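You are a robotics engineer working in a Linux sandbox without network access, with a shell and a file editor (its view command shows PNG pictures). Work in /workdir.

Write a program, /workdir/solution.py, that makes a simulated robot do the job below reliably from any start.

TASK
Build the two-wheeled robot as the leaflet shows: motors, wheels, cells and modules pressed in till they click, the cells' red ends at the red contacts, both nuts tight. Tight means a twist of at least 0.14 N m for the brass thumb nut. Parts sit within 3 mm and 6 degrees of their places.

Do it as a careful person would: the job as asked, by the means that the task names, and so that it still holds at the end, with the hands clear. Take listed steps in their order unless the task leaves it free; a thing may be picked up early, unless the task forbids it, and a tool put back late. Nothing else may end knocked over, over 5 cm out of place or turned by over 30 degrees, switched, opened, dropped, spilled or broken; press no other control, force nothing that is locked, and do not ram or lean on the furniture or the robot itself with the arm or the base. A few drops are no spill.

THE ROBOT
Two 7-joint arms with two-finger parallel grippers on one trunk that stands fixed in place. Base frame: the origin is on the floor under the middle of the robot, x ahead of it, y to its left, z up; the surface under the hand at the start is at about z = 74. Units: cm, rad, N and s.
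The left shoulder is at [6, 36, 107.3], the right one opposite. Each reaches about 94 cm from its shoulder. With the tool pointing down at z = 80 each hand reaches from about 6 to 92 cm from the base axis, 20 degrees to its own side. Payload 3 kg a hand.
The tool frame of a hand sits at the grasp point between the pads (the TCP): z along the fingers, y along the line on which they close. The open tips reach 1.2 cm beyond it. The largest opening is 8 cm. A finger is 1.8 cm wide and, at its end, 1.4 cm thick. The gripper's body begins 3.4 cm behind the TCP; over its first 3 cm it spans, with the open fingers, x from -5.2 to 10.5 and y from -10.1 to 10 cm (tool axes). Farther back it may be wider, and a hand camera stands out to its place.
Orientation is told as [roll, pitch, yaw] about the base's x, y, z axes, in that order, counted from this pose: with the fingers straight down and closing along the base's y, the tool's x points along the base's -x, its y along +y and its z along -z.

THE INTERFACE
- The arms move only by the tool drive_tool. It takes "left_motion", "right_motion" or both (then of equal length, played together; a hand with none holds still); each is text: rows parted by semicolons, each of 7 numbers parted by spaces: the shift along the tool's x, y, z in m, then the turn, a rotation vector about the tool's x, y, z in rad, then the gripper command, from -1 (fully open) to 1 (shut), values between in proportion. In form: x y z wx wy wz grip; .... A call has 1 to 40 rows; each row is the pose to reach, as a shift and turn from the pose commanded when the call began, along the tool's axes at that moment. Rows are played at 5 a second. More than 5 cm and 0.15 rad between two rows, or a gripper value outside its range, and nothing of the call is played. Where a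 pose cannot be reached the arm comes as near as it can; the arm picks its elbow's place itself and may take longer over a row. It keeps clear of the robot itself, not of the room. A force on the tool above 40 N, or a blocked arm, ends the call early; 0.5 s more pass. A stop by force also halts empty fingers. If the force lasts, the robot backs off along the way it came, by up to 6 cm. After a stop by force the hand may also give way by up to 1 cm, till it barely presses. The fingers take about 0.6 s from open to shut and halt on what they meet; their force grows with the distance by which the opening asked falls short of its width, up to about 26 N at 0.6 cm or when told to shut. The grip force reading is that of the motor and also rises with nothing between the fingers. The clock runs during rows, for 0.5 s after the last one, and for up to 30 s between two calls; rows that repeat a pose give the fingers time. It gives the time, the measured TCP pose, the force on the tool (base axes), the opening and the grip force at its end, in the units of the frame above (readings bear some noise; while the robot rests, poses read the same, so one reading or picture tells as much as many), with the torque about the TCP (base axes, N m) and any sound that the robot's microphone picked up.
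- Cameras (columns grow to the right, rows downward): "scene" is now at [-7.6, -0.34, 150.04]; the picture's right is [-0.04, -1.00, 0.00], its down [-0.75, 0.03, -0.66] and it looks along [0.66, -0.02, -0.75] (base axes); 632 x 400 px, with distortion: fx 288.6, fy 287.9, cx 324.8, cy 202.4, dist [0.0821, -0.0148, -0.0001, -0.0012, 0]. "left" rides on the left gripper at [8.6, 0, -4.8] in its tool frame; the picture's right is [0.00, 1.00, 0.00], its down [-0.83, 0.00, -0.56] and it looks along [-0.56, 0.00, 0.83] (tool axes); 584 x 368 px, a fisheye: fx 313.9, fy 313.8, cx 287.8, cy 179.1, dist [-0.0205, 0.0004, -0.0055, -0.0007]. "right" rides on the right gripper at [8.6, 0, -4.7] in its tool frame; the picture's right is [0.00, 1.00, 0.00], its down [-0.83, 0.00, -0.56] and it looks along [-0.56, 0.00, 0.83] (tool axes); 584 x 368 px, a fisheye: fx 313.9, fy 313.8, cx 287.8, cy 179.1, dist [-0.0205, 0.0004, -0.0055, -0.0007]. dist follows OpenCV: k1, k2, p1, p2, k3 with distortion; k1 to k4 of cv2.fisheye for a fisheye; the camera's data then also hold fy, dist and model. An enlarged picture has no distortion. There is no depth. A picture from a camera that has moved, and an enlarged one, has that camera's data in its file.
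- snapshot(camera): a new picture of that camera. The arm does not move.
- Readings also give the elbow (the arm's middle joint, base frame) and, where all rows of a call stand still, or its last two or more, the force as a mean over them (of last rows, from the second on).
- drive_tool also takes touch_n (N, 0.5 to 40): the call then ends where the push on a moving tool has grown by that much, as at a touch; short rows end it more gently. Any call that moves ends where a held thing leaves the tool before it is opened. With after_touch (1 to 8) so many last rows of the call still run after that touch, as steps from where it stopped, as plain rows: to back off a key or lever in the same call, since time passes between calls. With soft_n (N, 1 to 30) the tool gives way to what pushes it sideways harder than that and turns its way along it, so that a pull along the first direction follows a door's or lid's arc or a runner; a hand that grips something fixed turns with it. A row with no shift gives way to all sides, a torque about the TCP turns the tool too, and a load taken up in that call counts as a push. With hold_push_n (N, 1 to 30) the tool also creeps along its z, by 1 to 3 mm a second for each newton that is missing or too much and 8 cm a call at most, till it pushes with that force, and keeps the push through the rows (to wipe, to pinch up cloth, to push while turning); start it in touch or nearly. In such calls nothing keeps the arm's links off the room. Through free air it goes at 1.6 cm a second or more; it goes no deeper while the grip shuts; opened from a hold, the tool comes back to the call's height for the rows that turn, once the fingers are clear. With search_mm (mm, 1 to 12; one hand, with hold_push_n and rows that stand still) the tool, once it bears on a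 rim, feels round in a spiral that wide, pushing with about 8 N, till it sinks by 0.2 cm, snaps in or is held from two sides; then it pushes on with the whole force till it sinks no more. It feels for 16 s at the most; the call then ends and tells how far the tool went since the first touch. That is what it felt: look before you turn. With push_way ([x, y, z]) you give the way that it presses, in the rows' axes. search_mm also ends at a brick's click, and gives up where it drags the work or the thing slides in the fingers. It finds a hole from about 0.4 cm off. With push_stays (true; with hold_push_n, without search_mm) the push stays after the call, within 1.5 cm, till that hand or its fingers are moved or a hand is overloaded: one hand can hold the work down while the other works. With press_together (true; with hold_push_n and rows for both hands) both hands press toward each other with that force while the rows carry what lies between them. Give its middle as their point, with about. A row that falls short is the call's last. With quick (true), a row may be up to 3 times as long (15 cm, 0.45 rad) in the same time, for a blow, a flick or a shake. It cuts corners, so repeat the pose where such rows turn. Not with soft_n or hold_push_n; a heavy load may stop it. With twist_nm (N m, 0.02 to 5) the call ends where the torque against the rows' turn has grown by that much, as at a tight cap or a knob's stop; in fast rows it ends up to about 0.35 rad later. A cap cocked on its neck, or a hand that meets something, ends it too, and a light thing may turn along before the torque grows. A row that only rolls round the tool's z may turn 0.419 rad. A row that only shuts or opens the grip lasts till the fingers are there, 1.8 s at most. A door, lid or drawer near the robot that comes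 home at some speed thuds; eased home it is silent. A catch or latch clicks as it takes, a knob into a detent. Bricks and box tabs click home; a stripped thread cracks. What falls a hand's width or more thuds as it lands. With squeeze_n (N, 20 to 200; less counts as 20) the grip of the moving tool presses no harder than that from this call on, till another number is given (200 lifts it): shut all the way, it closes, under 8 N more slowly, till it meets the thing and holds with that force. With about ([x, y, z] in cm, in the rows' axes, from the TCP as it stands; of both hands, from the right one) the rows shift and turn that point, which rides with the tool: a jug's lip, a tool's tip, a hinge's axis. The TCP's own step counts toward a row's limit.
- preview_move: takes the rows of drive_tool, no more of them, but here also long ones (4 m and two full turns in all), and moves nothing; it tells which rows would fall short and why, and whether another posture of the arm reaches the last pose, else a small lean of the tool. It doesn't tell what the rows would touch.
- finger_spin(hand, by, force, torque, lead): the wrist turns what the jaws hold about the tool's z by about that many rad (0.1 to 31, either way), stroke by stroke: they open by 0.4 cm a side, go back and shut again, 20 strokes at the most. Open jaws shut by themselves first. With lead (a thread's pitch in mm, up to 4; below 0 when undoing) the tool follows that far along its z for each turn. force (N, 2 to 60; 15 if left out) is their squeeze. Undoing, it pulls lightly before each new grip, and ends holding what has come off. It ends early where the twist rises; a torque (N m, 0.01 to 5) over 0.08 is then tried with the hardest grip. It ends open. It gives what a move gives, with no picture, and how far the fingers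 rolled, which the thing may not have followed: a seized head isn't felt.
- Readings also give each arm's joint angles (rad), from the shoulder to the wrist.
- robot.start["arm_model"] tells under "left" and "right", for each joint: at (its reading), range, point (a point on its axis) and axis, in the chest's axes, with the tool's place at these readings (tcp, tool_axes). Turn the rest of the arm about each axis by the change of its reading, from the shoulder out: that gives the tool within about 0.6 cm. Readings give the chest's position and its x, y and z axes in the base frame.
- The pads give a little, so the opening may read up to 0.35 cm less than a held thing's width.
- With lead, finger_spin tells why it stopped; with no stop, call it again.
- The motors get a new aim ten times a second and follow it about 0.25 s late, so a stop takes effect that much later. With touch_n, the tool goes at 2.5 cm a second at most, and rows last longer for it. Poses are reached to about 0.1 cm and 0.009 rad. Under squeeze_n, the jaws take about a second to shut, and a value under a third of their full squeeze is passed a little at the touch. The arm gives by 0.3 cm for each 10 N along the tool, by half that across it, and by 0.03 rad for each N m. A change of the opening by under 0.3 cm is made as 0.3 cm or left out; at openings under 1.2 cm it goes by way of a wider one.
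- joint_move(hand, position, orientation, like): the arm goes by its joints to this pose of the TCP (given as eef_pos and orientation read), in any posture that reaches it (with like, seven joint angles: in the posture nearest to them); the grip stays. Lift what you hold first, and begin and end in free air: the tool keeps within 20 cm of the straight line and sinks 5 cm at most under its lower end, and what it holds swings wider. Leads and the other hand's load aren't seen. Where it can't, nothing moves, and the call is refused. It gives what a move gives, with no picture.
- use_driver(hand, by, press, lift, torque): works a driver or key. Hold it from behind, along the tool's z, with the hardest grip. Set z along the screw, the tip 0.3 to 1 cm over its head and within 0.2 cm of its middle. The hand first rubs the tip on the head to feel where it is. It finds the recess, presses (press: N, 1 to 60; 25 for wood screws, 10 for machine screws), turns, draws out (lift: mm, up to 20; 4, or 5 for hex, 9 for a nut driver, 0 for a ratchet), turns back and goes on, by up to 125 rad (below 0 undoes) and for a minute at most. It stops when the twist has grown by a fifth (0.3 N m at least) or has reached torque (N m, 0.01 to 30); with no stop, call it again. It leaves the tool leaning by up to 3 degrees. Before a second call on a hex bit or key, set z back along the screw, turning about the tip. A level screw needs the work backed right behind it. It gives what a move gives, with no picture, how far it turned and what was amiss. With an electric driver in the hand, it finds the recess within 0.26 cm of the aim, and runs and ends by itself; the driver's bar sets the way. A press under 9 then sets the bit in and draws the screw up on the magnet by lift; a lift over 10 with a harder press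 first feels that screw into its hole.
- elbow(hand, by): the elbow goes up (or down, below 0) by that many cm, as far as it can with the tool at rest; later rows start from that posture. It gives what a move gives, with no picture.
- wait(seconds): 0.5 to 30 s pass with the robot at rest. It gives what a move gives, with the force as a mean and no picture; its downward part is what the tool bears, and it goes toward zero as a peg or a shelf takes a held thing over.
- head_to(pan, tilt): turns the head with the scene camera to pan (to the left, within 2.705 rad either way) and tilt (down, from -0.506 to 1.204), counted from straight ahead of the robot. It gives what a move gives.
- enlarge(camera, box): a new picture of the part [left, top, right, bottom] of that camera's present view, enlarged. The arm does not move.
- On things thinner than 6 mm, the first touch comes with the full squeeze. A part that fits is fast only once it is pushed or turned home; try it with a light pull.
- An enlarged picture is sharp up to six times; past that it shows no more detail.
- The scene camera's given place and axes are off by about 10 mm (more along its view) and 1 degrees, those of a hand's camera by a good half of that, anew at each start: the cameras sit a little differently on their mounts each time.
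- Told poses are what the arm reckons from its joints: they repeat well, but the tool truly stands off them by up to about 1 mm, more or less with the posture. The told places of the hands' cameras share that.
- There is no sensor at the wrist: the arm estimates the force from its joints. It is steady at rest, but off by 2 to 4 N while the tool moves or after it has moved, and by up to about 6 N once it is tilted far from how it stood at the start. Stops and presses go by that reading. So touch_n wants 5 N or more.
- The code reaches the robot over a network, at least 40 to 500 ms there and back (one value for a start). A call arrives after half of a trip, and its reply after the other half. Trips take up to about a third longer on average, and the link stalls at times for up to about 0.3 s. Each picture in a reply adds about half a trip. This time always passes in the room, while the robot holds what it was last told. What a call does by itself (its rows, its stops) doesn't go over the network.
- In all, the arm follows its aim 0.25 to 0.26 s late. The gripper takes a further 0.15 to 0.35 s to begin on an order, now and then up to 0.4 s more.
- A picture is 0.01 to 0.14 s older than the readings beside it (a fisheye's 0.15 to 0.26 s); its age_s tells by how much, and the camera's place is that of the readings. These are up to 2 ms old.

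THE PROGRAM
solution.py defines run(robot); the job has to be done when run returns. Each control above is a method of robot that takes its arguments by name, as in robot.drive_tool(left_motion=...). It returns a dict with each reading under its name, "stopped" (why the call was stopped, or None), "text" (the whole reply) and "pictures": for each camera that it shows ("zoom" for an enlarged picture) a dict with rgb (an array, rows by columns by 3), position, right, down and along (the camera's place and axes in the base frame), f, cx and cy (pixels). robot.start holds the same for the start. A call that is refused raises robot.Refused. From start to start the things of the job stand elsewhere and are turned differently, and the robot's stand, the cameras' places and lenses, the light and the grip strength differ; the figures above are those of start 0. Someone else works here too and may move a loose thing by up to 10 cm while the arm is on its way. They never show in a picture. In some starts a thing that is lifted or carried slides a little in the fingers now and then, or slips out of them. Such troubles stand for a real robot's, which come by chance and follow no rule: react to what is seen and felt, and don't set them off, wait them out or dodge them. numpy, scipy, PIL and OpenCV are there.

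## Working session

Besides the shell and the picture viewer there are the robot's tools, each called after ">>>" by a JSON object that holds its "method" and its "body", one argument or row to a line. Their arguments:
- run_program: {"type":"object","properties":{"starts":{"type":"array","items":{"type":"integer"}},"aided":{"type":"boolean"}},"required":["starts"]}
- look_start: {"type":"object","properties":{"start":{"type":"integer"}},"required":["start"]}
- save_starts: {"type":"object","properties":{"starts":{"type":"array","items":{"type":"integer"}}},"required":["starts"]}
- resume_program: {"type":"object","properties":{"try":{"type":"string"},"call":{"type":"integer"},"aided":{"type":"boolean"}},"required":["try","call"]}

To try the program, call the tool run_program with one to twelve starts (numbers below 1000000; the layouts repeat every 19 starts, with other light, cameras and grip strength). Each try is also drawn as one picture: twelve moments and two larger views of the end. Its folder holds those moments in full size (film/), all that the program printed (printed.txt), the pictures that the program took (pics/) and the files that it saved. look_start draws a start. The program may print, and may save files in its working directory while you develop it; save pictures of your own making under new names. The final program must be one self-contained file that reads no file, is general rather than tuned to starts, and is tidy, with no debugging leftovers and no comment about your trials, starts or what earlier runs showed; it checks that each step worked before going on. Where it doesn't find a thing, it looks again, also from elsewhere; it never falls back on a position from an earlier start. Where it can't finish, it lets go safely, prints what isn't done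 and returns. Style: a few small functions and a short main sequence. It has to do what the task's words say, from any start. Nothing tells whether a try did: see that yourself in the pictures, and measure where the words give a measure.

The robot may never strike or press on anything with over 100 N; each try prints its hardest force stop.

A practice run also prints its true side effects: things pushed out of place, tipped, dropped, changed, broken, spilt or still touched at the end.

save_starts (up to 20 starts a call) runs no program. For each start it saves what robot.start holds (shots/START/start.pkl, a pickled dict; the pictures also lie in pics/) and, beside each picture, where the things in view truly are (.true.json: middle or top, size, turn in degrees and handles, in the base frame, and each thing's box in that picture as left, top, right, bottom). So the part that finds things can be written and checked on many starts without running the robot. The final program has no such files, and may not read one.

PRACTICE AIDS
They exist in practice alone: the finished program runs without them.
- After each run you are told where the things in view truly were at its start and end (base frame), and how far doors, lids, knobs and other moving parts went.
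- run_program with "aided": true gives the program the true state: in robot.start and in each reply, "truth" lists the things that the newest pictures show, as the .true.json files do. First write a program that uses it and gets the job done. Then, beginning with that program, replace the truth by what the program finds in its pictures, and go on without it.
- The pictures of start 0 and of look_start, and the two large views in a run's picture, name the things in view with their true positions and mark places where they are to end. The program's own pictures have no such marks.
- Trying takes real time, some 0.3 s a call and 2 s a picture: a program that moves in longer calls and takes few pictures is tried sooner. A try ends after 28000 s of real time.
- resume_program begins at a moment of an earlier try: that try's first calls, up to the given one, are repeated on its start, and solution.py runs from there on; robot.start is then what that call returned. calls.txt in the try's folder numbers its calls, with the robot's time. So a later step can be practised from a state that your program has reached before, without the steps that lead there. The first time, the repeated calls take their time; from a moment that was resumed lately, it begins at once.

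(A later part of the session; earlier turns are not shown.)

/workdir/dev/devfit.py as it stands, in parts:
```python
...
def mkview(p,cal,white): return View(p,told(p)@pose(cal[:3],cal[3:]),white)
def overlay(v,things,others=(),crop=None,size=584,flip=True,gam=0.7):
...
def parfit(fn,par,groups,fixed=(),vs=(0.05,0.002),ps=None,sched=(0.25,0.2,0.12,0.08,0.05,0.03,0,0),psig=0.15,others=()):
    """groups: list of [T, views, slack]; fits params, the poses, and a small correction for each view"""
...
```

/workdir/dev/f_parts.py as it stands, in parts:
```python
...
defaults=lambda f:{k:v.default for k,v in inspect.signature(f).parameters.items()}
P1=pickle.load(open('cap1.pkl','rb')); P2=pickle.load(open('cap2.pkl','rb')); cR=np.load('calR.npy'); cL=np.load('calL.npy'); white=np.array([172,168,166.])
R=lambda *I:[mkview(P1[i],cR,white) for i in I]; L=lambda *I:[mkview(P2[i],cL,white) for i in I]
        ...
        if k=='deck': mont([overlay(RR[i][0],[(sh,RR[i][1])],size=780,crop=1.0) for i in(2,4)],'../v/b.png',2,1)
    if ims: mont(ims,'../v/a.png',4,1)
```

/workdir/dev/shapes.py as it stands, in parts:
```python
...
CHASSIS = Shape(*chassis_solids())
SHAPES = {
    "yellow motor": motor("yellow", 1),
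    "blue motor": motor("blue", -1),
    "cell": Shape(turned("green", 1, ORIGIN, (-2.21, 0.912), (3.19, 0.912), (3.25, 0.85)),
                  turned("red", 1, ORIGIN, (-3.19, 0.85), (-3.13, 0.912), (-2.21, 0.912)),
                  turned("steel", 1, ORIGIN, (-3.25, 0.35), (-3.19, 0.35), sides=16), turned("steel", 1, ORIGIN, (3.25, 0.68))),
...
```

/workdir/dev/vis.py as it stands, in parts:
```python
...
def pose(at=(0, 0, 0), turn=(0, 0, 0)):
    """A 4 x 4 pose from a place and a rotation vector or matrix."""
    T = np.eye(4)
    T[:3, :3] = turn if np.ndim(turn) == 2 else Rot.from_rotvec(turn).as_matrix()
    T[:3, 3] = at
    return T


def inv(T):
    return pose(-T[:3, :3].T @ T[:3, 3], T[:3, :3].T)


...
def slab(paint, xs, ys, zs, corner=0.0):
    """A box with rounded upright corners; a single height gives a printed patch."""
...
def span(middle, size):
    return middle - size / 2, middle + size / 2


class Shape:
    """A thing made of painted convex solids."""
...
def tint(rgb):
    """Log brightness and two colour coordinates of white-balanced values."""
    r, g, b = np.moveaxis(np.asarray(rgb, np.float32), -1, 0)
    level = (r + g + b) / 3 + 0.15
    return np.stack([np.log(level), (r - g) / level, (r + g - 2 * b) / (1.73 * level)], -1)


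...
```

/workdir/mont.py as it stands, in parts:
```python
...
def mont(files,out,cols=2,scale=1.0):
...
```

View /workdir/v/a.png

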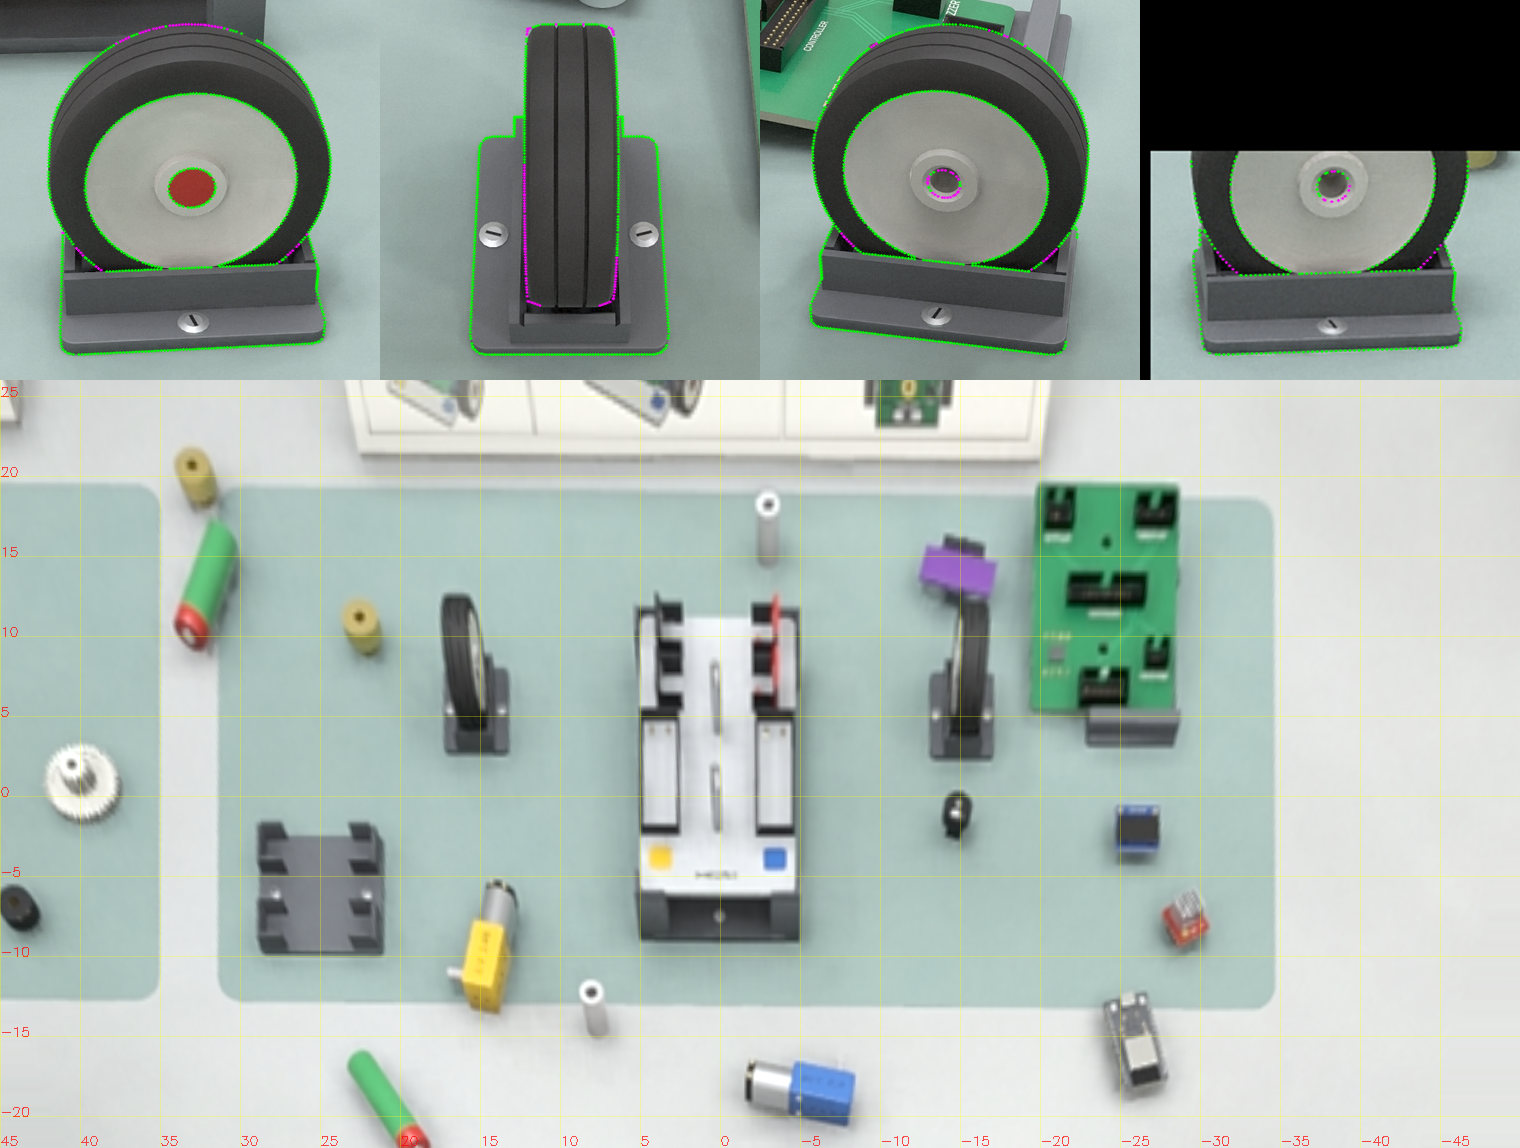

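```bash
cd /workdir/dev
cat > f_fix2.py <<'E'
from f_parts import *
from shapes import *
CR=pose((66.485,4.012,77.037),(0,0,np.radians(-0.04))); CL=pose((66.395,3.992,77.19),(0,0,np.radians(0.2)))
def jig(xf=-8.63,xr=7.83,yi=4.63,t=0.35,h=0.4,lx=1.6,ly=1.8,b=0.1):
    S=[]
    for s in(-1,1):
        for x,d in((xf,-1),(xr,1)):
            S+=[slab('jig',(x-d*lx,x+d*t),(s*yi,s*(yi+t)),(-3,h)),slab('jig',(x,x+d*t),(s*(yi-ly),s*(yi+t)),(-3,h))]
    return S
G=[[CR.copy(),R(0,1,2,3,6,9,10,11,12,15,18),(.001,.001,.001,1e-4,1e-4,1e-4)]]
par,RR,_=parfit(jig,defaults(jig),G,vs=(0.02,0.001),others=[(CHASSIS,CR)],psig=0.3); sh=Shape(*jig(**par))
ims=[overlay(RR[i][0],[(sh,RR[i][1])],others=[(CHASSIS,CR)],size=380) for i in (5,10)]
def tray(X=3.6,Y=3.9,c=2.3,hx=0.97,t=0.2,y0=2.0,y1=3.35,h=1.3,bh=0.3):
    S=[slab('jig',(-X,X),(-Y,Y),(0,bh),0.3)]
    for s in(-1,1):
        for x in(-c,c):
            S+=[slab('jig',span(x,2*(hx+t)),(s*y1,s*(y1+t)),(bh,h))]+[slab('jig',(x+d*hx,x+d*(hx+t)),(s*y0,s*y1),(bh,h)) for d in(-1,1)]
    return S
G=[[CL@pose((-6.5,24.5,-3.05)),L(8,13,18,23,28),(.3,.3,.1,1e-3,1e-3,1e-2)]]
par,RR,_=parfit(tray,defaults(tray),G,psig=0.3); sh=Shape(*tray(**par)); print(inv(CL)@G[0][0][:,3])
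ims+=[overlay(RR[i][0],[(sh,RR[i][1])],size=380,crop=1.1) for i in (4,)]
def stand(X=5.6,Y=2.9,c=4.2,w=0.5,h=1.25,bh=0.3,ry=2.9):
    return [slab('jig',(-X,X),(-Y,Y),(0,bh),0.3)]+[slab('jig',span(s*c,2*w),(-ry,ry),(bh,h)) for s in(-1,1)]
D=pose((77.897,-19.582,75.255),np.radians([-0.137,-6.896,-0.213]))
G=[[CR@pose((8.5,-25.5,-3.05)),R(21,22,23,24,25),(.5,.5,.05,1e-3,1e-3,1e-2)]]
par,RR,_=parfit(stand,defaults(stand),G,psig=0.5,others=[(SHAPES['deck'],D)],sched=(.6,.5,.4,.3,.2,.1,.05,0)); sh=Shape(*stand(**par)); print(inv(CR)@G[0][0][:,3])
ims+=[overlay(RR[i][0],[(sh,RR[i][1])],others=[(SHAPES['deck'],D)],size=380,crop=1.1) for i in (4,)]
mont(ims,'../v/a.png',4,1)
# mat, from the hand cameras' start pictures is too coarse: use the scene enlargement with the camera fitted on chassis + racks
for P,c,nm in((P1,cR,'R'),(P2,cL,'L')):
    out=[]
    for i in range(0,min(len(P),34),2):
        v=mkview(P[i],c,np.ones(3)); px=np.stack(np.meshgrid(np.arange(5,580,8.),np.arange(5,580,8.)),-1).reshape(-1,2); col=v.rgb[px[:,1].astype(int),px[:,0].astype(int)]
        t=tint(col/white); m=(t[:,1]<-0.08)&(t[:,1]>-0.25)&(t[:,0]>-0.8)
        if m.sum()>300: out.append(np.percentile(col[m],75,axis=0).astype(int).tolist())
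    print(nm,out)
E
python3 f_fix2.py
```

```text
xf=-8.668, xr=7.861, yi=4.672, t=0.273, h=0.286, lx=1.210, ly=1.525, b=0.100?
seen [0.78 0.8  0.72 0.76 0.74 0.7  0.69 0.5  0.71 0.71 0.76]
pose [66.485  4.012 77.037] [-0.001 -0.001 -0.042]
X=3.580, Y=3.794, c=2.306, hx=0.933, t=0.261, y0=2.021, y1=3.287, h=1.219, bh=0.251
seen [0.73 0.78 0.74 0.62 0.75]
pose [59.887 28.514 74.125] [-0.007 -0.102  0.08 ]
[-6.423 24.545 -3.065  1.   ]
X=5.224, Y=2.825, c=4.411, w=0.388, h=0.947, bh=0.073, ry=2.794
seen [0.79 0.77 0.77 0.81 0.79]
pose [ 75.088 -21.462  74.103] [-0.005  0.012 -0.046]
[  8.621 -25.468  -2.934   1.   ]
R [[132, 150, 144], [116, 133, 127], [138, 156, 150], [145, 165, 159], [143, 163, 157], [146, 165, 159], [140, 159, 153], [135, 153, 148], [126, 142, 136], [136, 153, 148], [111, 126, 121], [127, 145, 139], [126, 144, 137], [140, 158, 152], [122, 138, 133], [143, 161, 155], [131, 149, 142]]
L [[130, 145, 139], [150, 166, 159], [153, 170, 164], [165, 183, 177], [146, 163, 157], [147, 164, 157], [170, 187, 180], [120, 135, 127], [136, 153, 146], [122, 136, 128], [125, 140, 133], [142, 159, 152], [147, 163, 157], [99, 111, 103], [151, 168, 162]]
```

View /workdir/v/a.png

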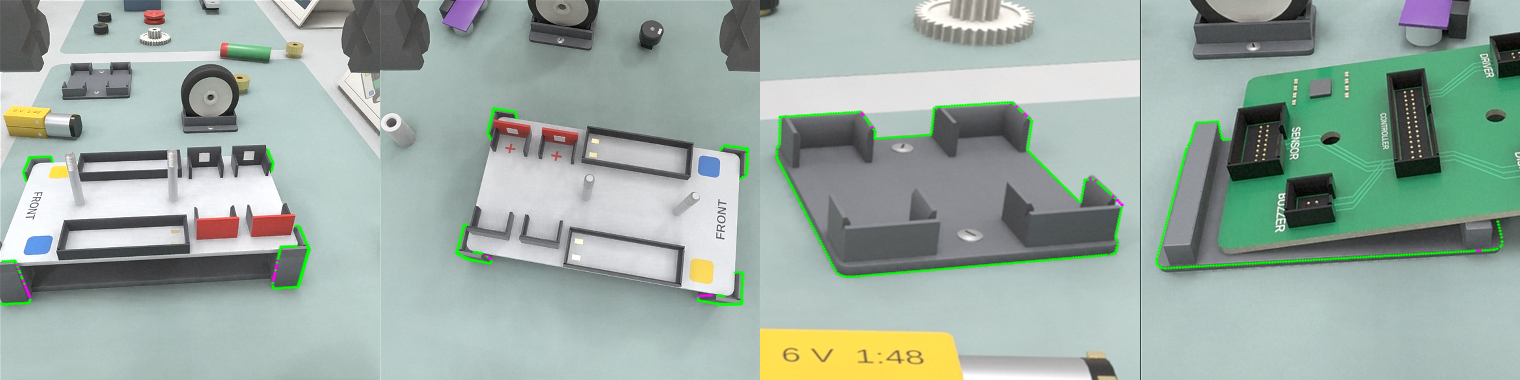

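```bash
cd /workdir; ls; ls dev; wc -l dev/*.py
```

```text
dev
mont.py
pics
runs
shots
solution.py
start0
v
__pycache__
cal0.npy
calL.npy
calR.npy
cap1.pkl
cap2.pkl
devfit.py
f_cal.py
f_chassis.py
f_fix.py
f_fix2.py
f_parts.py
kin.py
lib0.py
sh.py
shapes.py
t.py
tri.py
vis.py
   56 dev/devfit.py
   27 dev/f_cal.py
   20 dev/f_chassis.py
   32 dev/f_fix.py
   36 dev/f_fix2.py
   65 dev/f_parts.py
   31 dev/kin.py
   83 dev/lib0.py
    8 dev/sh.py
   74 dev/shapes.py
   30 dev/t.py
   41 dev/tri.py
  294 dev/vis.py
  797 total
```

```bash
cd /workdir; cat dev/vis.py
```

```text
import cv2
import numpy as np
from scipy.spatial import ConvexHull
from scipy.spatial.transform import Rotation as Rot

# ---------------------------------------------------------------- poses

def pose(at=(0, 0, 0), turn=(0, 0, 0)):
    """A 4 x 4 pose from a place and a rotation vector or matrix."""
    T = np.eye(4)
    T[:3, :3] = turn if np.ndim(turn) == 2 else Rot.from_rotvec(turn).as_matrix()
    T[:3, 3] = at
    return T


def inv(T):
    return pose(-T[:3, :3].T @ T[:3, 3], T[:3, :3].T)


def carry(T, points):
    return np.asarray(points) @ T[:3, :3].T + T[:3, 3]


def turn_of(T):
    return Rot.from_matrix(T[:3, :3]).as_rotvec()


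def nudged(T, step):
    """T shifted and turned about its own origin, in base axes."""
    return pose(T[:3, 3] + step[:3], Rot.from_rotvec(step[3:]).as_matrix() @ T[:3, :3])


def offset(A, B):
    """The step that nudges A onto B."""
    return np.r_[B[:3, 3] - A[:3, 3], turn_of(B @ inv(A))]


def yaw_of(T):
    return np.arctan2(T[1, 0], T[0, 0])


def unit(v):
    return v / (np.linalg.norm(v, axis=-1, keepdims=True) + 1e-12)


# ---------------------------------------------------------------- shapes

PAINT = {
    "alu": (1.0, 1.0, 1.03), "steel": (0.9, 0.9, 0.9), "white": (1.1, 1.1, 1.1), "black": (0.16, 0.16, 0.16),
    "jig": (0.33, 0.33, 0.36), "bore": (0.42, 0.42, 0.42), "grey": (0.45, 0.45, 0.5), "yellow": (1.15, 0.9, 0.12),
    "blue": (0.22, 0.42, 0.95), "navy": (0.13, 0.25, 0.65), "red": (0.95, 0.17, 0.15), "green": (0.25, 0.75, 0.33),
    "board": (0.15, 0.58, 0.28), "gold": (1.0, 0.85, 0.5), "brass": (0.85, 0.72, 0.35), "tarnish": (0.35, 0.3, 0.12),
    "purple": (0.55, 0.22, 0.8), "edge": (0.65, 0.62, 0.5), "mat": (0.62, 0.75, 0.72), "table": (1.0, 1.0, 1.0),
    "hub": (0.85, 0.85, 0.82),
}
PAINTS = list(PAINT)
UNKNOWN = -1


def slab(paint, xs, ys, zs, corner=0.0):
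    """A box with rounded upright corners; a single height gives a printed patch."""
    zs = (zs, zs + 0.003) if np.isscalar(zs) else zs
    (x0, x1), (y0, y1) = sorted(xs), sorted(ys)
    angles = np.linspace(0, np.pi / 2, 4 if corner else 1)
    ring = [(x + sx * corner * (np.cos(a) - 1), y + sy * corner * (np.sin(a) - 1))
            for sx, x in ((-1, x0), (1, x1)) for sy, y in ((-1, y0), (1, y1)) for a in angles]
    return paint, np.array([(x, y, z) for x, y in ring for z in zs], float)


def turned(paint, axis, at, *profile, sides=24):
    """A round solid about an axis through `at`, from (height, radius) pairs."""
    if len(profile) == 1:
        profile = ((profile[0][0] - 0.003, profile[0][1]), (profile[0][0] + 0.003, profile[0][1]))
    a = np.arange(sides) * 2 * np.pi / sides
    rings = np.concatenate([np.c_[np.full(sides, h), r * np.cos(a), r * np.sin(a)] for h, r in profile])
    return paint, np.roll(rings, axis, axis=1) + at


def wall(paint, axis, run, inner, outer, height, bevel=0.0):
    """An upright wall along x or y with a lead-in at its inner top edge."""
    lip = inner + bevel * np.sign(outer - inner)
    section = [(inner, 0), (outer, 0), (outer, height), (lip, height), (inner, height - 1.7 * bevel)]
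    return paint, np.array([((t, s, z), (s, t, z))[axis] for t in run for s, z in section], float)


def pocket(paint, x, y, half_x, half_y, thick, height, bevel=0.0):
    return [solid for s in (-1, 1) for solid in (
        wall(paint, 0, (x - half_x - thick, x + half_x + thick), y + s * half_y, y + s * (half_y + thick), height, bevel),
        wall(paint, 1, (y - half_y - thick, y + half_y + thick), x + s * half_x, x + s * (half_x + thick), height, bevel))]


def span(middle, size):
    return middle - size / 2, middle + size / 2


class Shape:
    """A thing made of painted convex solids."""

    def __init__(self, *solids):
        self.solids = solids
        self.paint = np.array([PAINTS.index(paint) for paint, _ in solids])
        self.points = np.concatenate([points for _, points in solids])
        planes, ends, faces, owner, first = [], [], [], [], 0
        for k, (_, points) in enumerate(solids):
            hull = ConvexHull(points)
            planes.append(hull.equations[np.unique(hull.equations.round(5) + 0.0, axis=0, return_index=True)[1]])
            for i, corner in np.argwhere(hull.neighbors > np.arange(len(hull.neighbors))[:, None]):
                pair = hull.equations[[i, hull.neighbors[i, corner]]]
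                if pair[0, :3] @ pair[1, :3] < 0.99999:
                    ends.append(np.delete(hull.simplices[i], corner) + first)
                    faces.append(pair)
                    owner.append(k)
            first += len(points)
        self.first_plane = np.cumsum([0] + [len(p) for p in planes[:-1]])
        self.planes = np.concatenate(planes).astype(np.float32)
        self.ends, self.faces, self.owner = np.array(ends), np.array(faces), np.array(owner)
        self.low, self.high = self.points.min(0), self.points.max(0)
        self.middle, self.radius = (self.low + self.high) / 2, np.linalg.norm(self.high - self.low) / 2

    def cast(self, T, eye, rays):
        """Distance to the first solid on each ray (inf for none), and that solid's paint."""
        depth, paint = np.full(len(rays), np.inf), np.full(len(rays), UNKNOWN)
        eye, rays = carry(inv(T), eye), rays @ T[:3, :3]
        near = np.linalg.norm(np.cross(self.middle - eye, rays), axis=1) < self.radius
        if near.any():
            slope = rays[near].astype(np.float32) @ self.planes[:, :3].T
            slope[slope == 0] = 1e-9
            t = -(self.planes @ np.append(eye, 1)).astype(np.float32) / slope
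            enter = np.maximum.reduceat(np.where(slope < 0, t, -np.inf), self.first_plane, axis=1)
            leave = np.minimum.reduceat(np.where(slope > 0, t, np.inf), self.first_plane, axis=1)
            enter[(enter > leave) | (enter < 0)] = np.inf
            depth[near] = enter.min(1)
            paint[near] = self.paint[enter.argmin(1)]
        return depth, np.where(np.isfinite(depth), paint, UNKNOWN)


def cast(things, eye, rays):
    depth, paint = np.full(len(rays), np.inf), np.full(len(rays), UNKNOWN)
    for shape, T in things:
        d, p = shape.cast(T, eye, rays)
        paint, depth = np.where(d < depth, p, paint), np.minimum(d, depth)
    return depth, paint


# ---------------------------------------------------------------- pictures

def tint(rgb):
    """Log brightness and two colour coordinates of white-balanced values."""
    r, g, b = np.moveaxis(np.asarray(rgb, np.float32), -1, 0)
    level = (r + g + b) / 3 + 0.15
    return np.stack([np.log(level), (r - g) / level, (r + g - 2 * b) / (1.73 * level)], -1)


TINTS = tint(list(PAINT.values()))
SPREADS = np.array([(0.35, s, s) for s in 0.06 + 0.22 * np.linalg.norm(TINTS[:, 1:], axis=1)], np.float32)


def likeness(tints, paint):
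    """From 0 to 1: how well colours suit a paint."""
    return np.exp(-0.5 * (((tints - TINTS[paint]) / SPREADS[paint]) ** 2).sum(-1))


class View:
    """An undistorted, white-balanced picture with its camera's pose."""

    def __init__(self, picture, T, white):
        self.rgb = (picture["rgb"] / white).astype(np.float32)
        self.T, self.f, self.centre = T, picture["f"], np.array([picture["cx"], picture["cy"]])
        self.size = np.array(self.rgb.shape[1::-1])

    @property
    def eye(self):
        return self.T[:3, 3]

    def project(self, points):
        c = (np.asarray(points) - self.eye) @ self.T[:3, :3]
        return self.f * c[..., :2] / np.maximum(c[..., 2:], 0.1) + self.centre

    def rays(self, pixels):
        flat = (np.asarray(pixels) - self.centre) / self.f
        return unit(np.concatenate([flat, np.ones_like(flat[..., :1])], -1) @ self.T[:3, :3].T)

    def shows(self, pixels, margin=3):
        return ((pixels > margin) & (pixels < self.size - 1 - margin)).all(-1)

    def colours(self, pixels, blur=0.7):
        grid = np.asarray(pixels, np.float32)
        return cv2.remap(cv2.GaussianBlur(self.rgb, (0, 0), blur), grid, None, cv2.INTER_LINEAR,
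                         borderMode=cv2.BORDER_REPLICATE)


def outline(view, shape, T, others, count):
    """Points of the shape's visible paint borders: place, direction and the paints on either side."""
    facing = shape.faces @ np.append(carry(inv(T), view.eye), 1) > 0
    edges = np.flatnonzero(facing[:, 0] != facing[:, 1])
    a, b = (carry(T, shape.points[shape.ends[edges, k]]) for k in (0, 1))
    pa, pb = view.project(a), view.project(b)
    lengths = np.linalg.norm(pb - pa, axis=1)
    marks = np.arange(1.0, lengths.sum(), max(3.0, lengths.sum() / count))
    k = np.searchsorted(np.cumsum(lengths), marks)
    share = 1 - (np.cumsum(lengths)[k] - marks) / lengths[k]
    places = a[k] + share[:, None] * (b - a)[k]
    pixels, normals = view.project(places), unit(pb - pa)[k, ::-1] * (1, -1)
    distance = np.linalg.norm(places - view.eye, axis=1)
    own, keep = shape.paint[shape.owner[edges[k]]], view.shows(pixels)
    sides = []
    for gap in (-0.3, 0.3, -2.0, 2.0):
        depth, paint = cast([(shape, T), *others], view.eye, view.rays(pixels + gap * normals))
        sides.append(paint)
        if abs(gap) < 1:
            keep &= depth > distance - 0.12 - 8 * distance / view.f
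    keep &= (sides[0] != sides[1]) & ((sides[0] == own) | (sides[1] == own))
    keep &= (sides[0] == sides[2]) & (sides[1] == sides[3])
    keep &= (np.minimum(*sides[:2]) == UNKNOWN) | (np.abs(TINTS[sides[0]] - TINTS[sides[1]]).max(1) > 0.2)
    return dict(places=carry(inv(T), places)[keep], normals=normals[keep], paints=np.c_[sides[0], sides[1]][keep],
                edge=edges[k][keep], share=share[keep])


def find_edges(view, T, marks, reach):
    """Colour steps across each outline point: their offsets in pixels and how well they suit its paints."""
    step = max(0.8, reach / 10)
    along = np.arange(-13, 14) * step
    pixels = view.project(carry(T, marks["places"]))
    profile = view.colours(pixels[:, None] + along[:, None] * marks["normals"][:, None], 0.5 + 0.4 * step)
    level = np.sqrt(profile.mean(-1) + 0.1)[:, 1:-1]
    slope = np.linalg.norm(profile[:, 2:] - profile[:, :-2], axis=-1)
    before, here, after = slope[:, 1:-3], slope[:, 2:-2], slope[:, 3:-1]
    offsets = along[3:-3] + step * np.clip(0.5 * (before - after) / np.minimum(before - 2 * here + after, -1e-6), -1, 1)
    score = (here >= before) * (here > after) * np.tanh((here / level[:, 2:-2] / 0.09) ** 2)
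    tints = tint(profile)
    for paint, colours in zip(marks["paints"].T, (tints[:, :-6], tints[:, 6:])):
        score *= np.where(paint[:, None] == UNKNOWN, 0.8, 0.2 + 0.8 * np.sqrt(likeness(colours, paint[:, None])))
    jump = TINTS[marks["paints"][:, 1]] - TINTS[marks["paints"][:, 0]]
    wrong_way = np.einsum("nkc,nc->nk", tints[:, 5:-1] - tints[:, 1:-5], jump) < 0
    score[wrong_way & (marks["paints"].min(1) != UNKNOWN)[:, None]] *= 0.05
    return (pixels * marks["normals"]).sum(1)[:, None] + offsets, score


def edge_terms(view, T, marks, found, blur):
    """Each outline point's miss in pixels, its weight and its change with a step of the pose."""
    places = carry(T, marks["places"])
    misses = found[0] - (view.project(places) * marks["normals"]).sum(1)[:, None]
    votes = found[1] * np.exp(-0.5 * (misses / blur) ** 2)
    total = votes.sum(1)
    c = (places - view.eye) @ view.T[:3, :3]
    pull = np.c_[marks["normals"], -(marks["normals"] * c[:, :2]).sum(1) / c[:, 2]] * view.f / c[:, 2:] @ view.T[:3, :3].T
    change = np.c_[pull, np.cross(places - T[:3, 3], pull)]
    return (votes * misses).sum(1) / (total + 1e-9), total / (total + 0.15), change


def fit(shape, guess, views, slack, reach=0.4, others=(), axes=np.eye(3), count=900):
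    """Refine a pose until the shape's outline lies on the pictures' edges.

    slack says how far the guess may be off along and about the given axes.
    Returns the pose, the share of the outline that was seen, and how firmly each direction is fixed.
    """
    frame = np.kron(np.eye(2), axes)
    prior = frame @ np.diag(1 / np.square(slack)) @ frame.T
    T, seen, firmness = guess, 0.0, prior
    for width in (reach, reach, reach / 2, reach / 4, reach / 10, 0):
        sights = []
        for view in views:
            marks = outline(view, shape, T, others, count)
            pixels = max(5.0, width * view.f / np.linalg.norm(T[:3, 3] - view.eye))
            if len(marks["places"]) > 10:
                sights.append((view, marks, find_edges(view, T, marks, pixels), pixels))
        if not sights:
            return T, 0.0, prior
        for share in (0.6, 0.4, 0.3, 0.2):
            firmness, push, weights = prior.copy(), prior @ offset(T, guess), []
            for view, marks, found, pixels in sights:
                miss, weight, change = edge_terms(view, T, marks, found, share * pixels)
                weights.append(weight)
                weight = weight * min(1.0, 60 / len(weight)) / (0.2 * pixels) ** 2
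                firmness += change.T @ (weight[:, None] * change)
                push += change.T @ (weight * miss)
            T, seen = nudged(T, 1.3 * np.linalg.solve(firmness, push)), np.concatenate(weights).mean()
    return T, seen, firmness


def solve_mount(sights, mount_slack=(0.6, 0.01)):
    """How a camera really sits, from poses of one fixed, level thing fitted under its told poses."""
    def misses(x):
        thing = pose(x[6:9], (0, 0, x[9]))
        rows = [x[:6] / np.repeat(mount_slack, 3)]
        for told, relative, firmness in sights:
            spread = np.linalg.inv(firmness) + np.diag(np.repeat([0.03, 0.002], 3) ** 2)
            rows.append(np.linalg.solve(np.linalg.cholesky(spread), offset(told @ pose(x[:3], x[3:6]) @ relative, thing)))
        return np.concatenate(rows)
    from scipy.optimize import least_squares
    first = sights[0][0] @ sights[0][1]
    result = least_squares(misses, np.r_[np.zeros(6), first[:3, 3], yaw_of(first)], loss="soft_l1")
    x = result.x
    return pose(x[:3], x[3:6]), pose(x[6:9], (0, 0, x[9])), np.sqrt(np.mean(result.fun ** 2))
```

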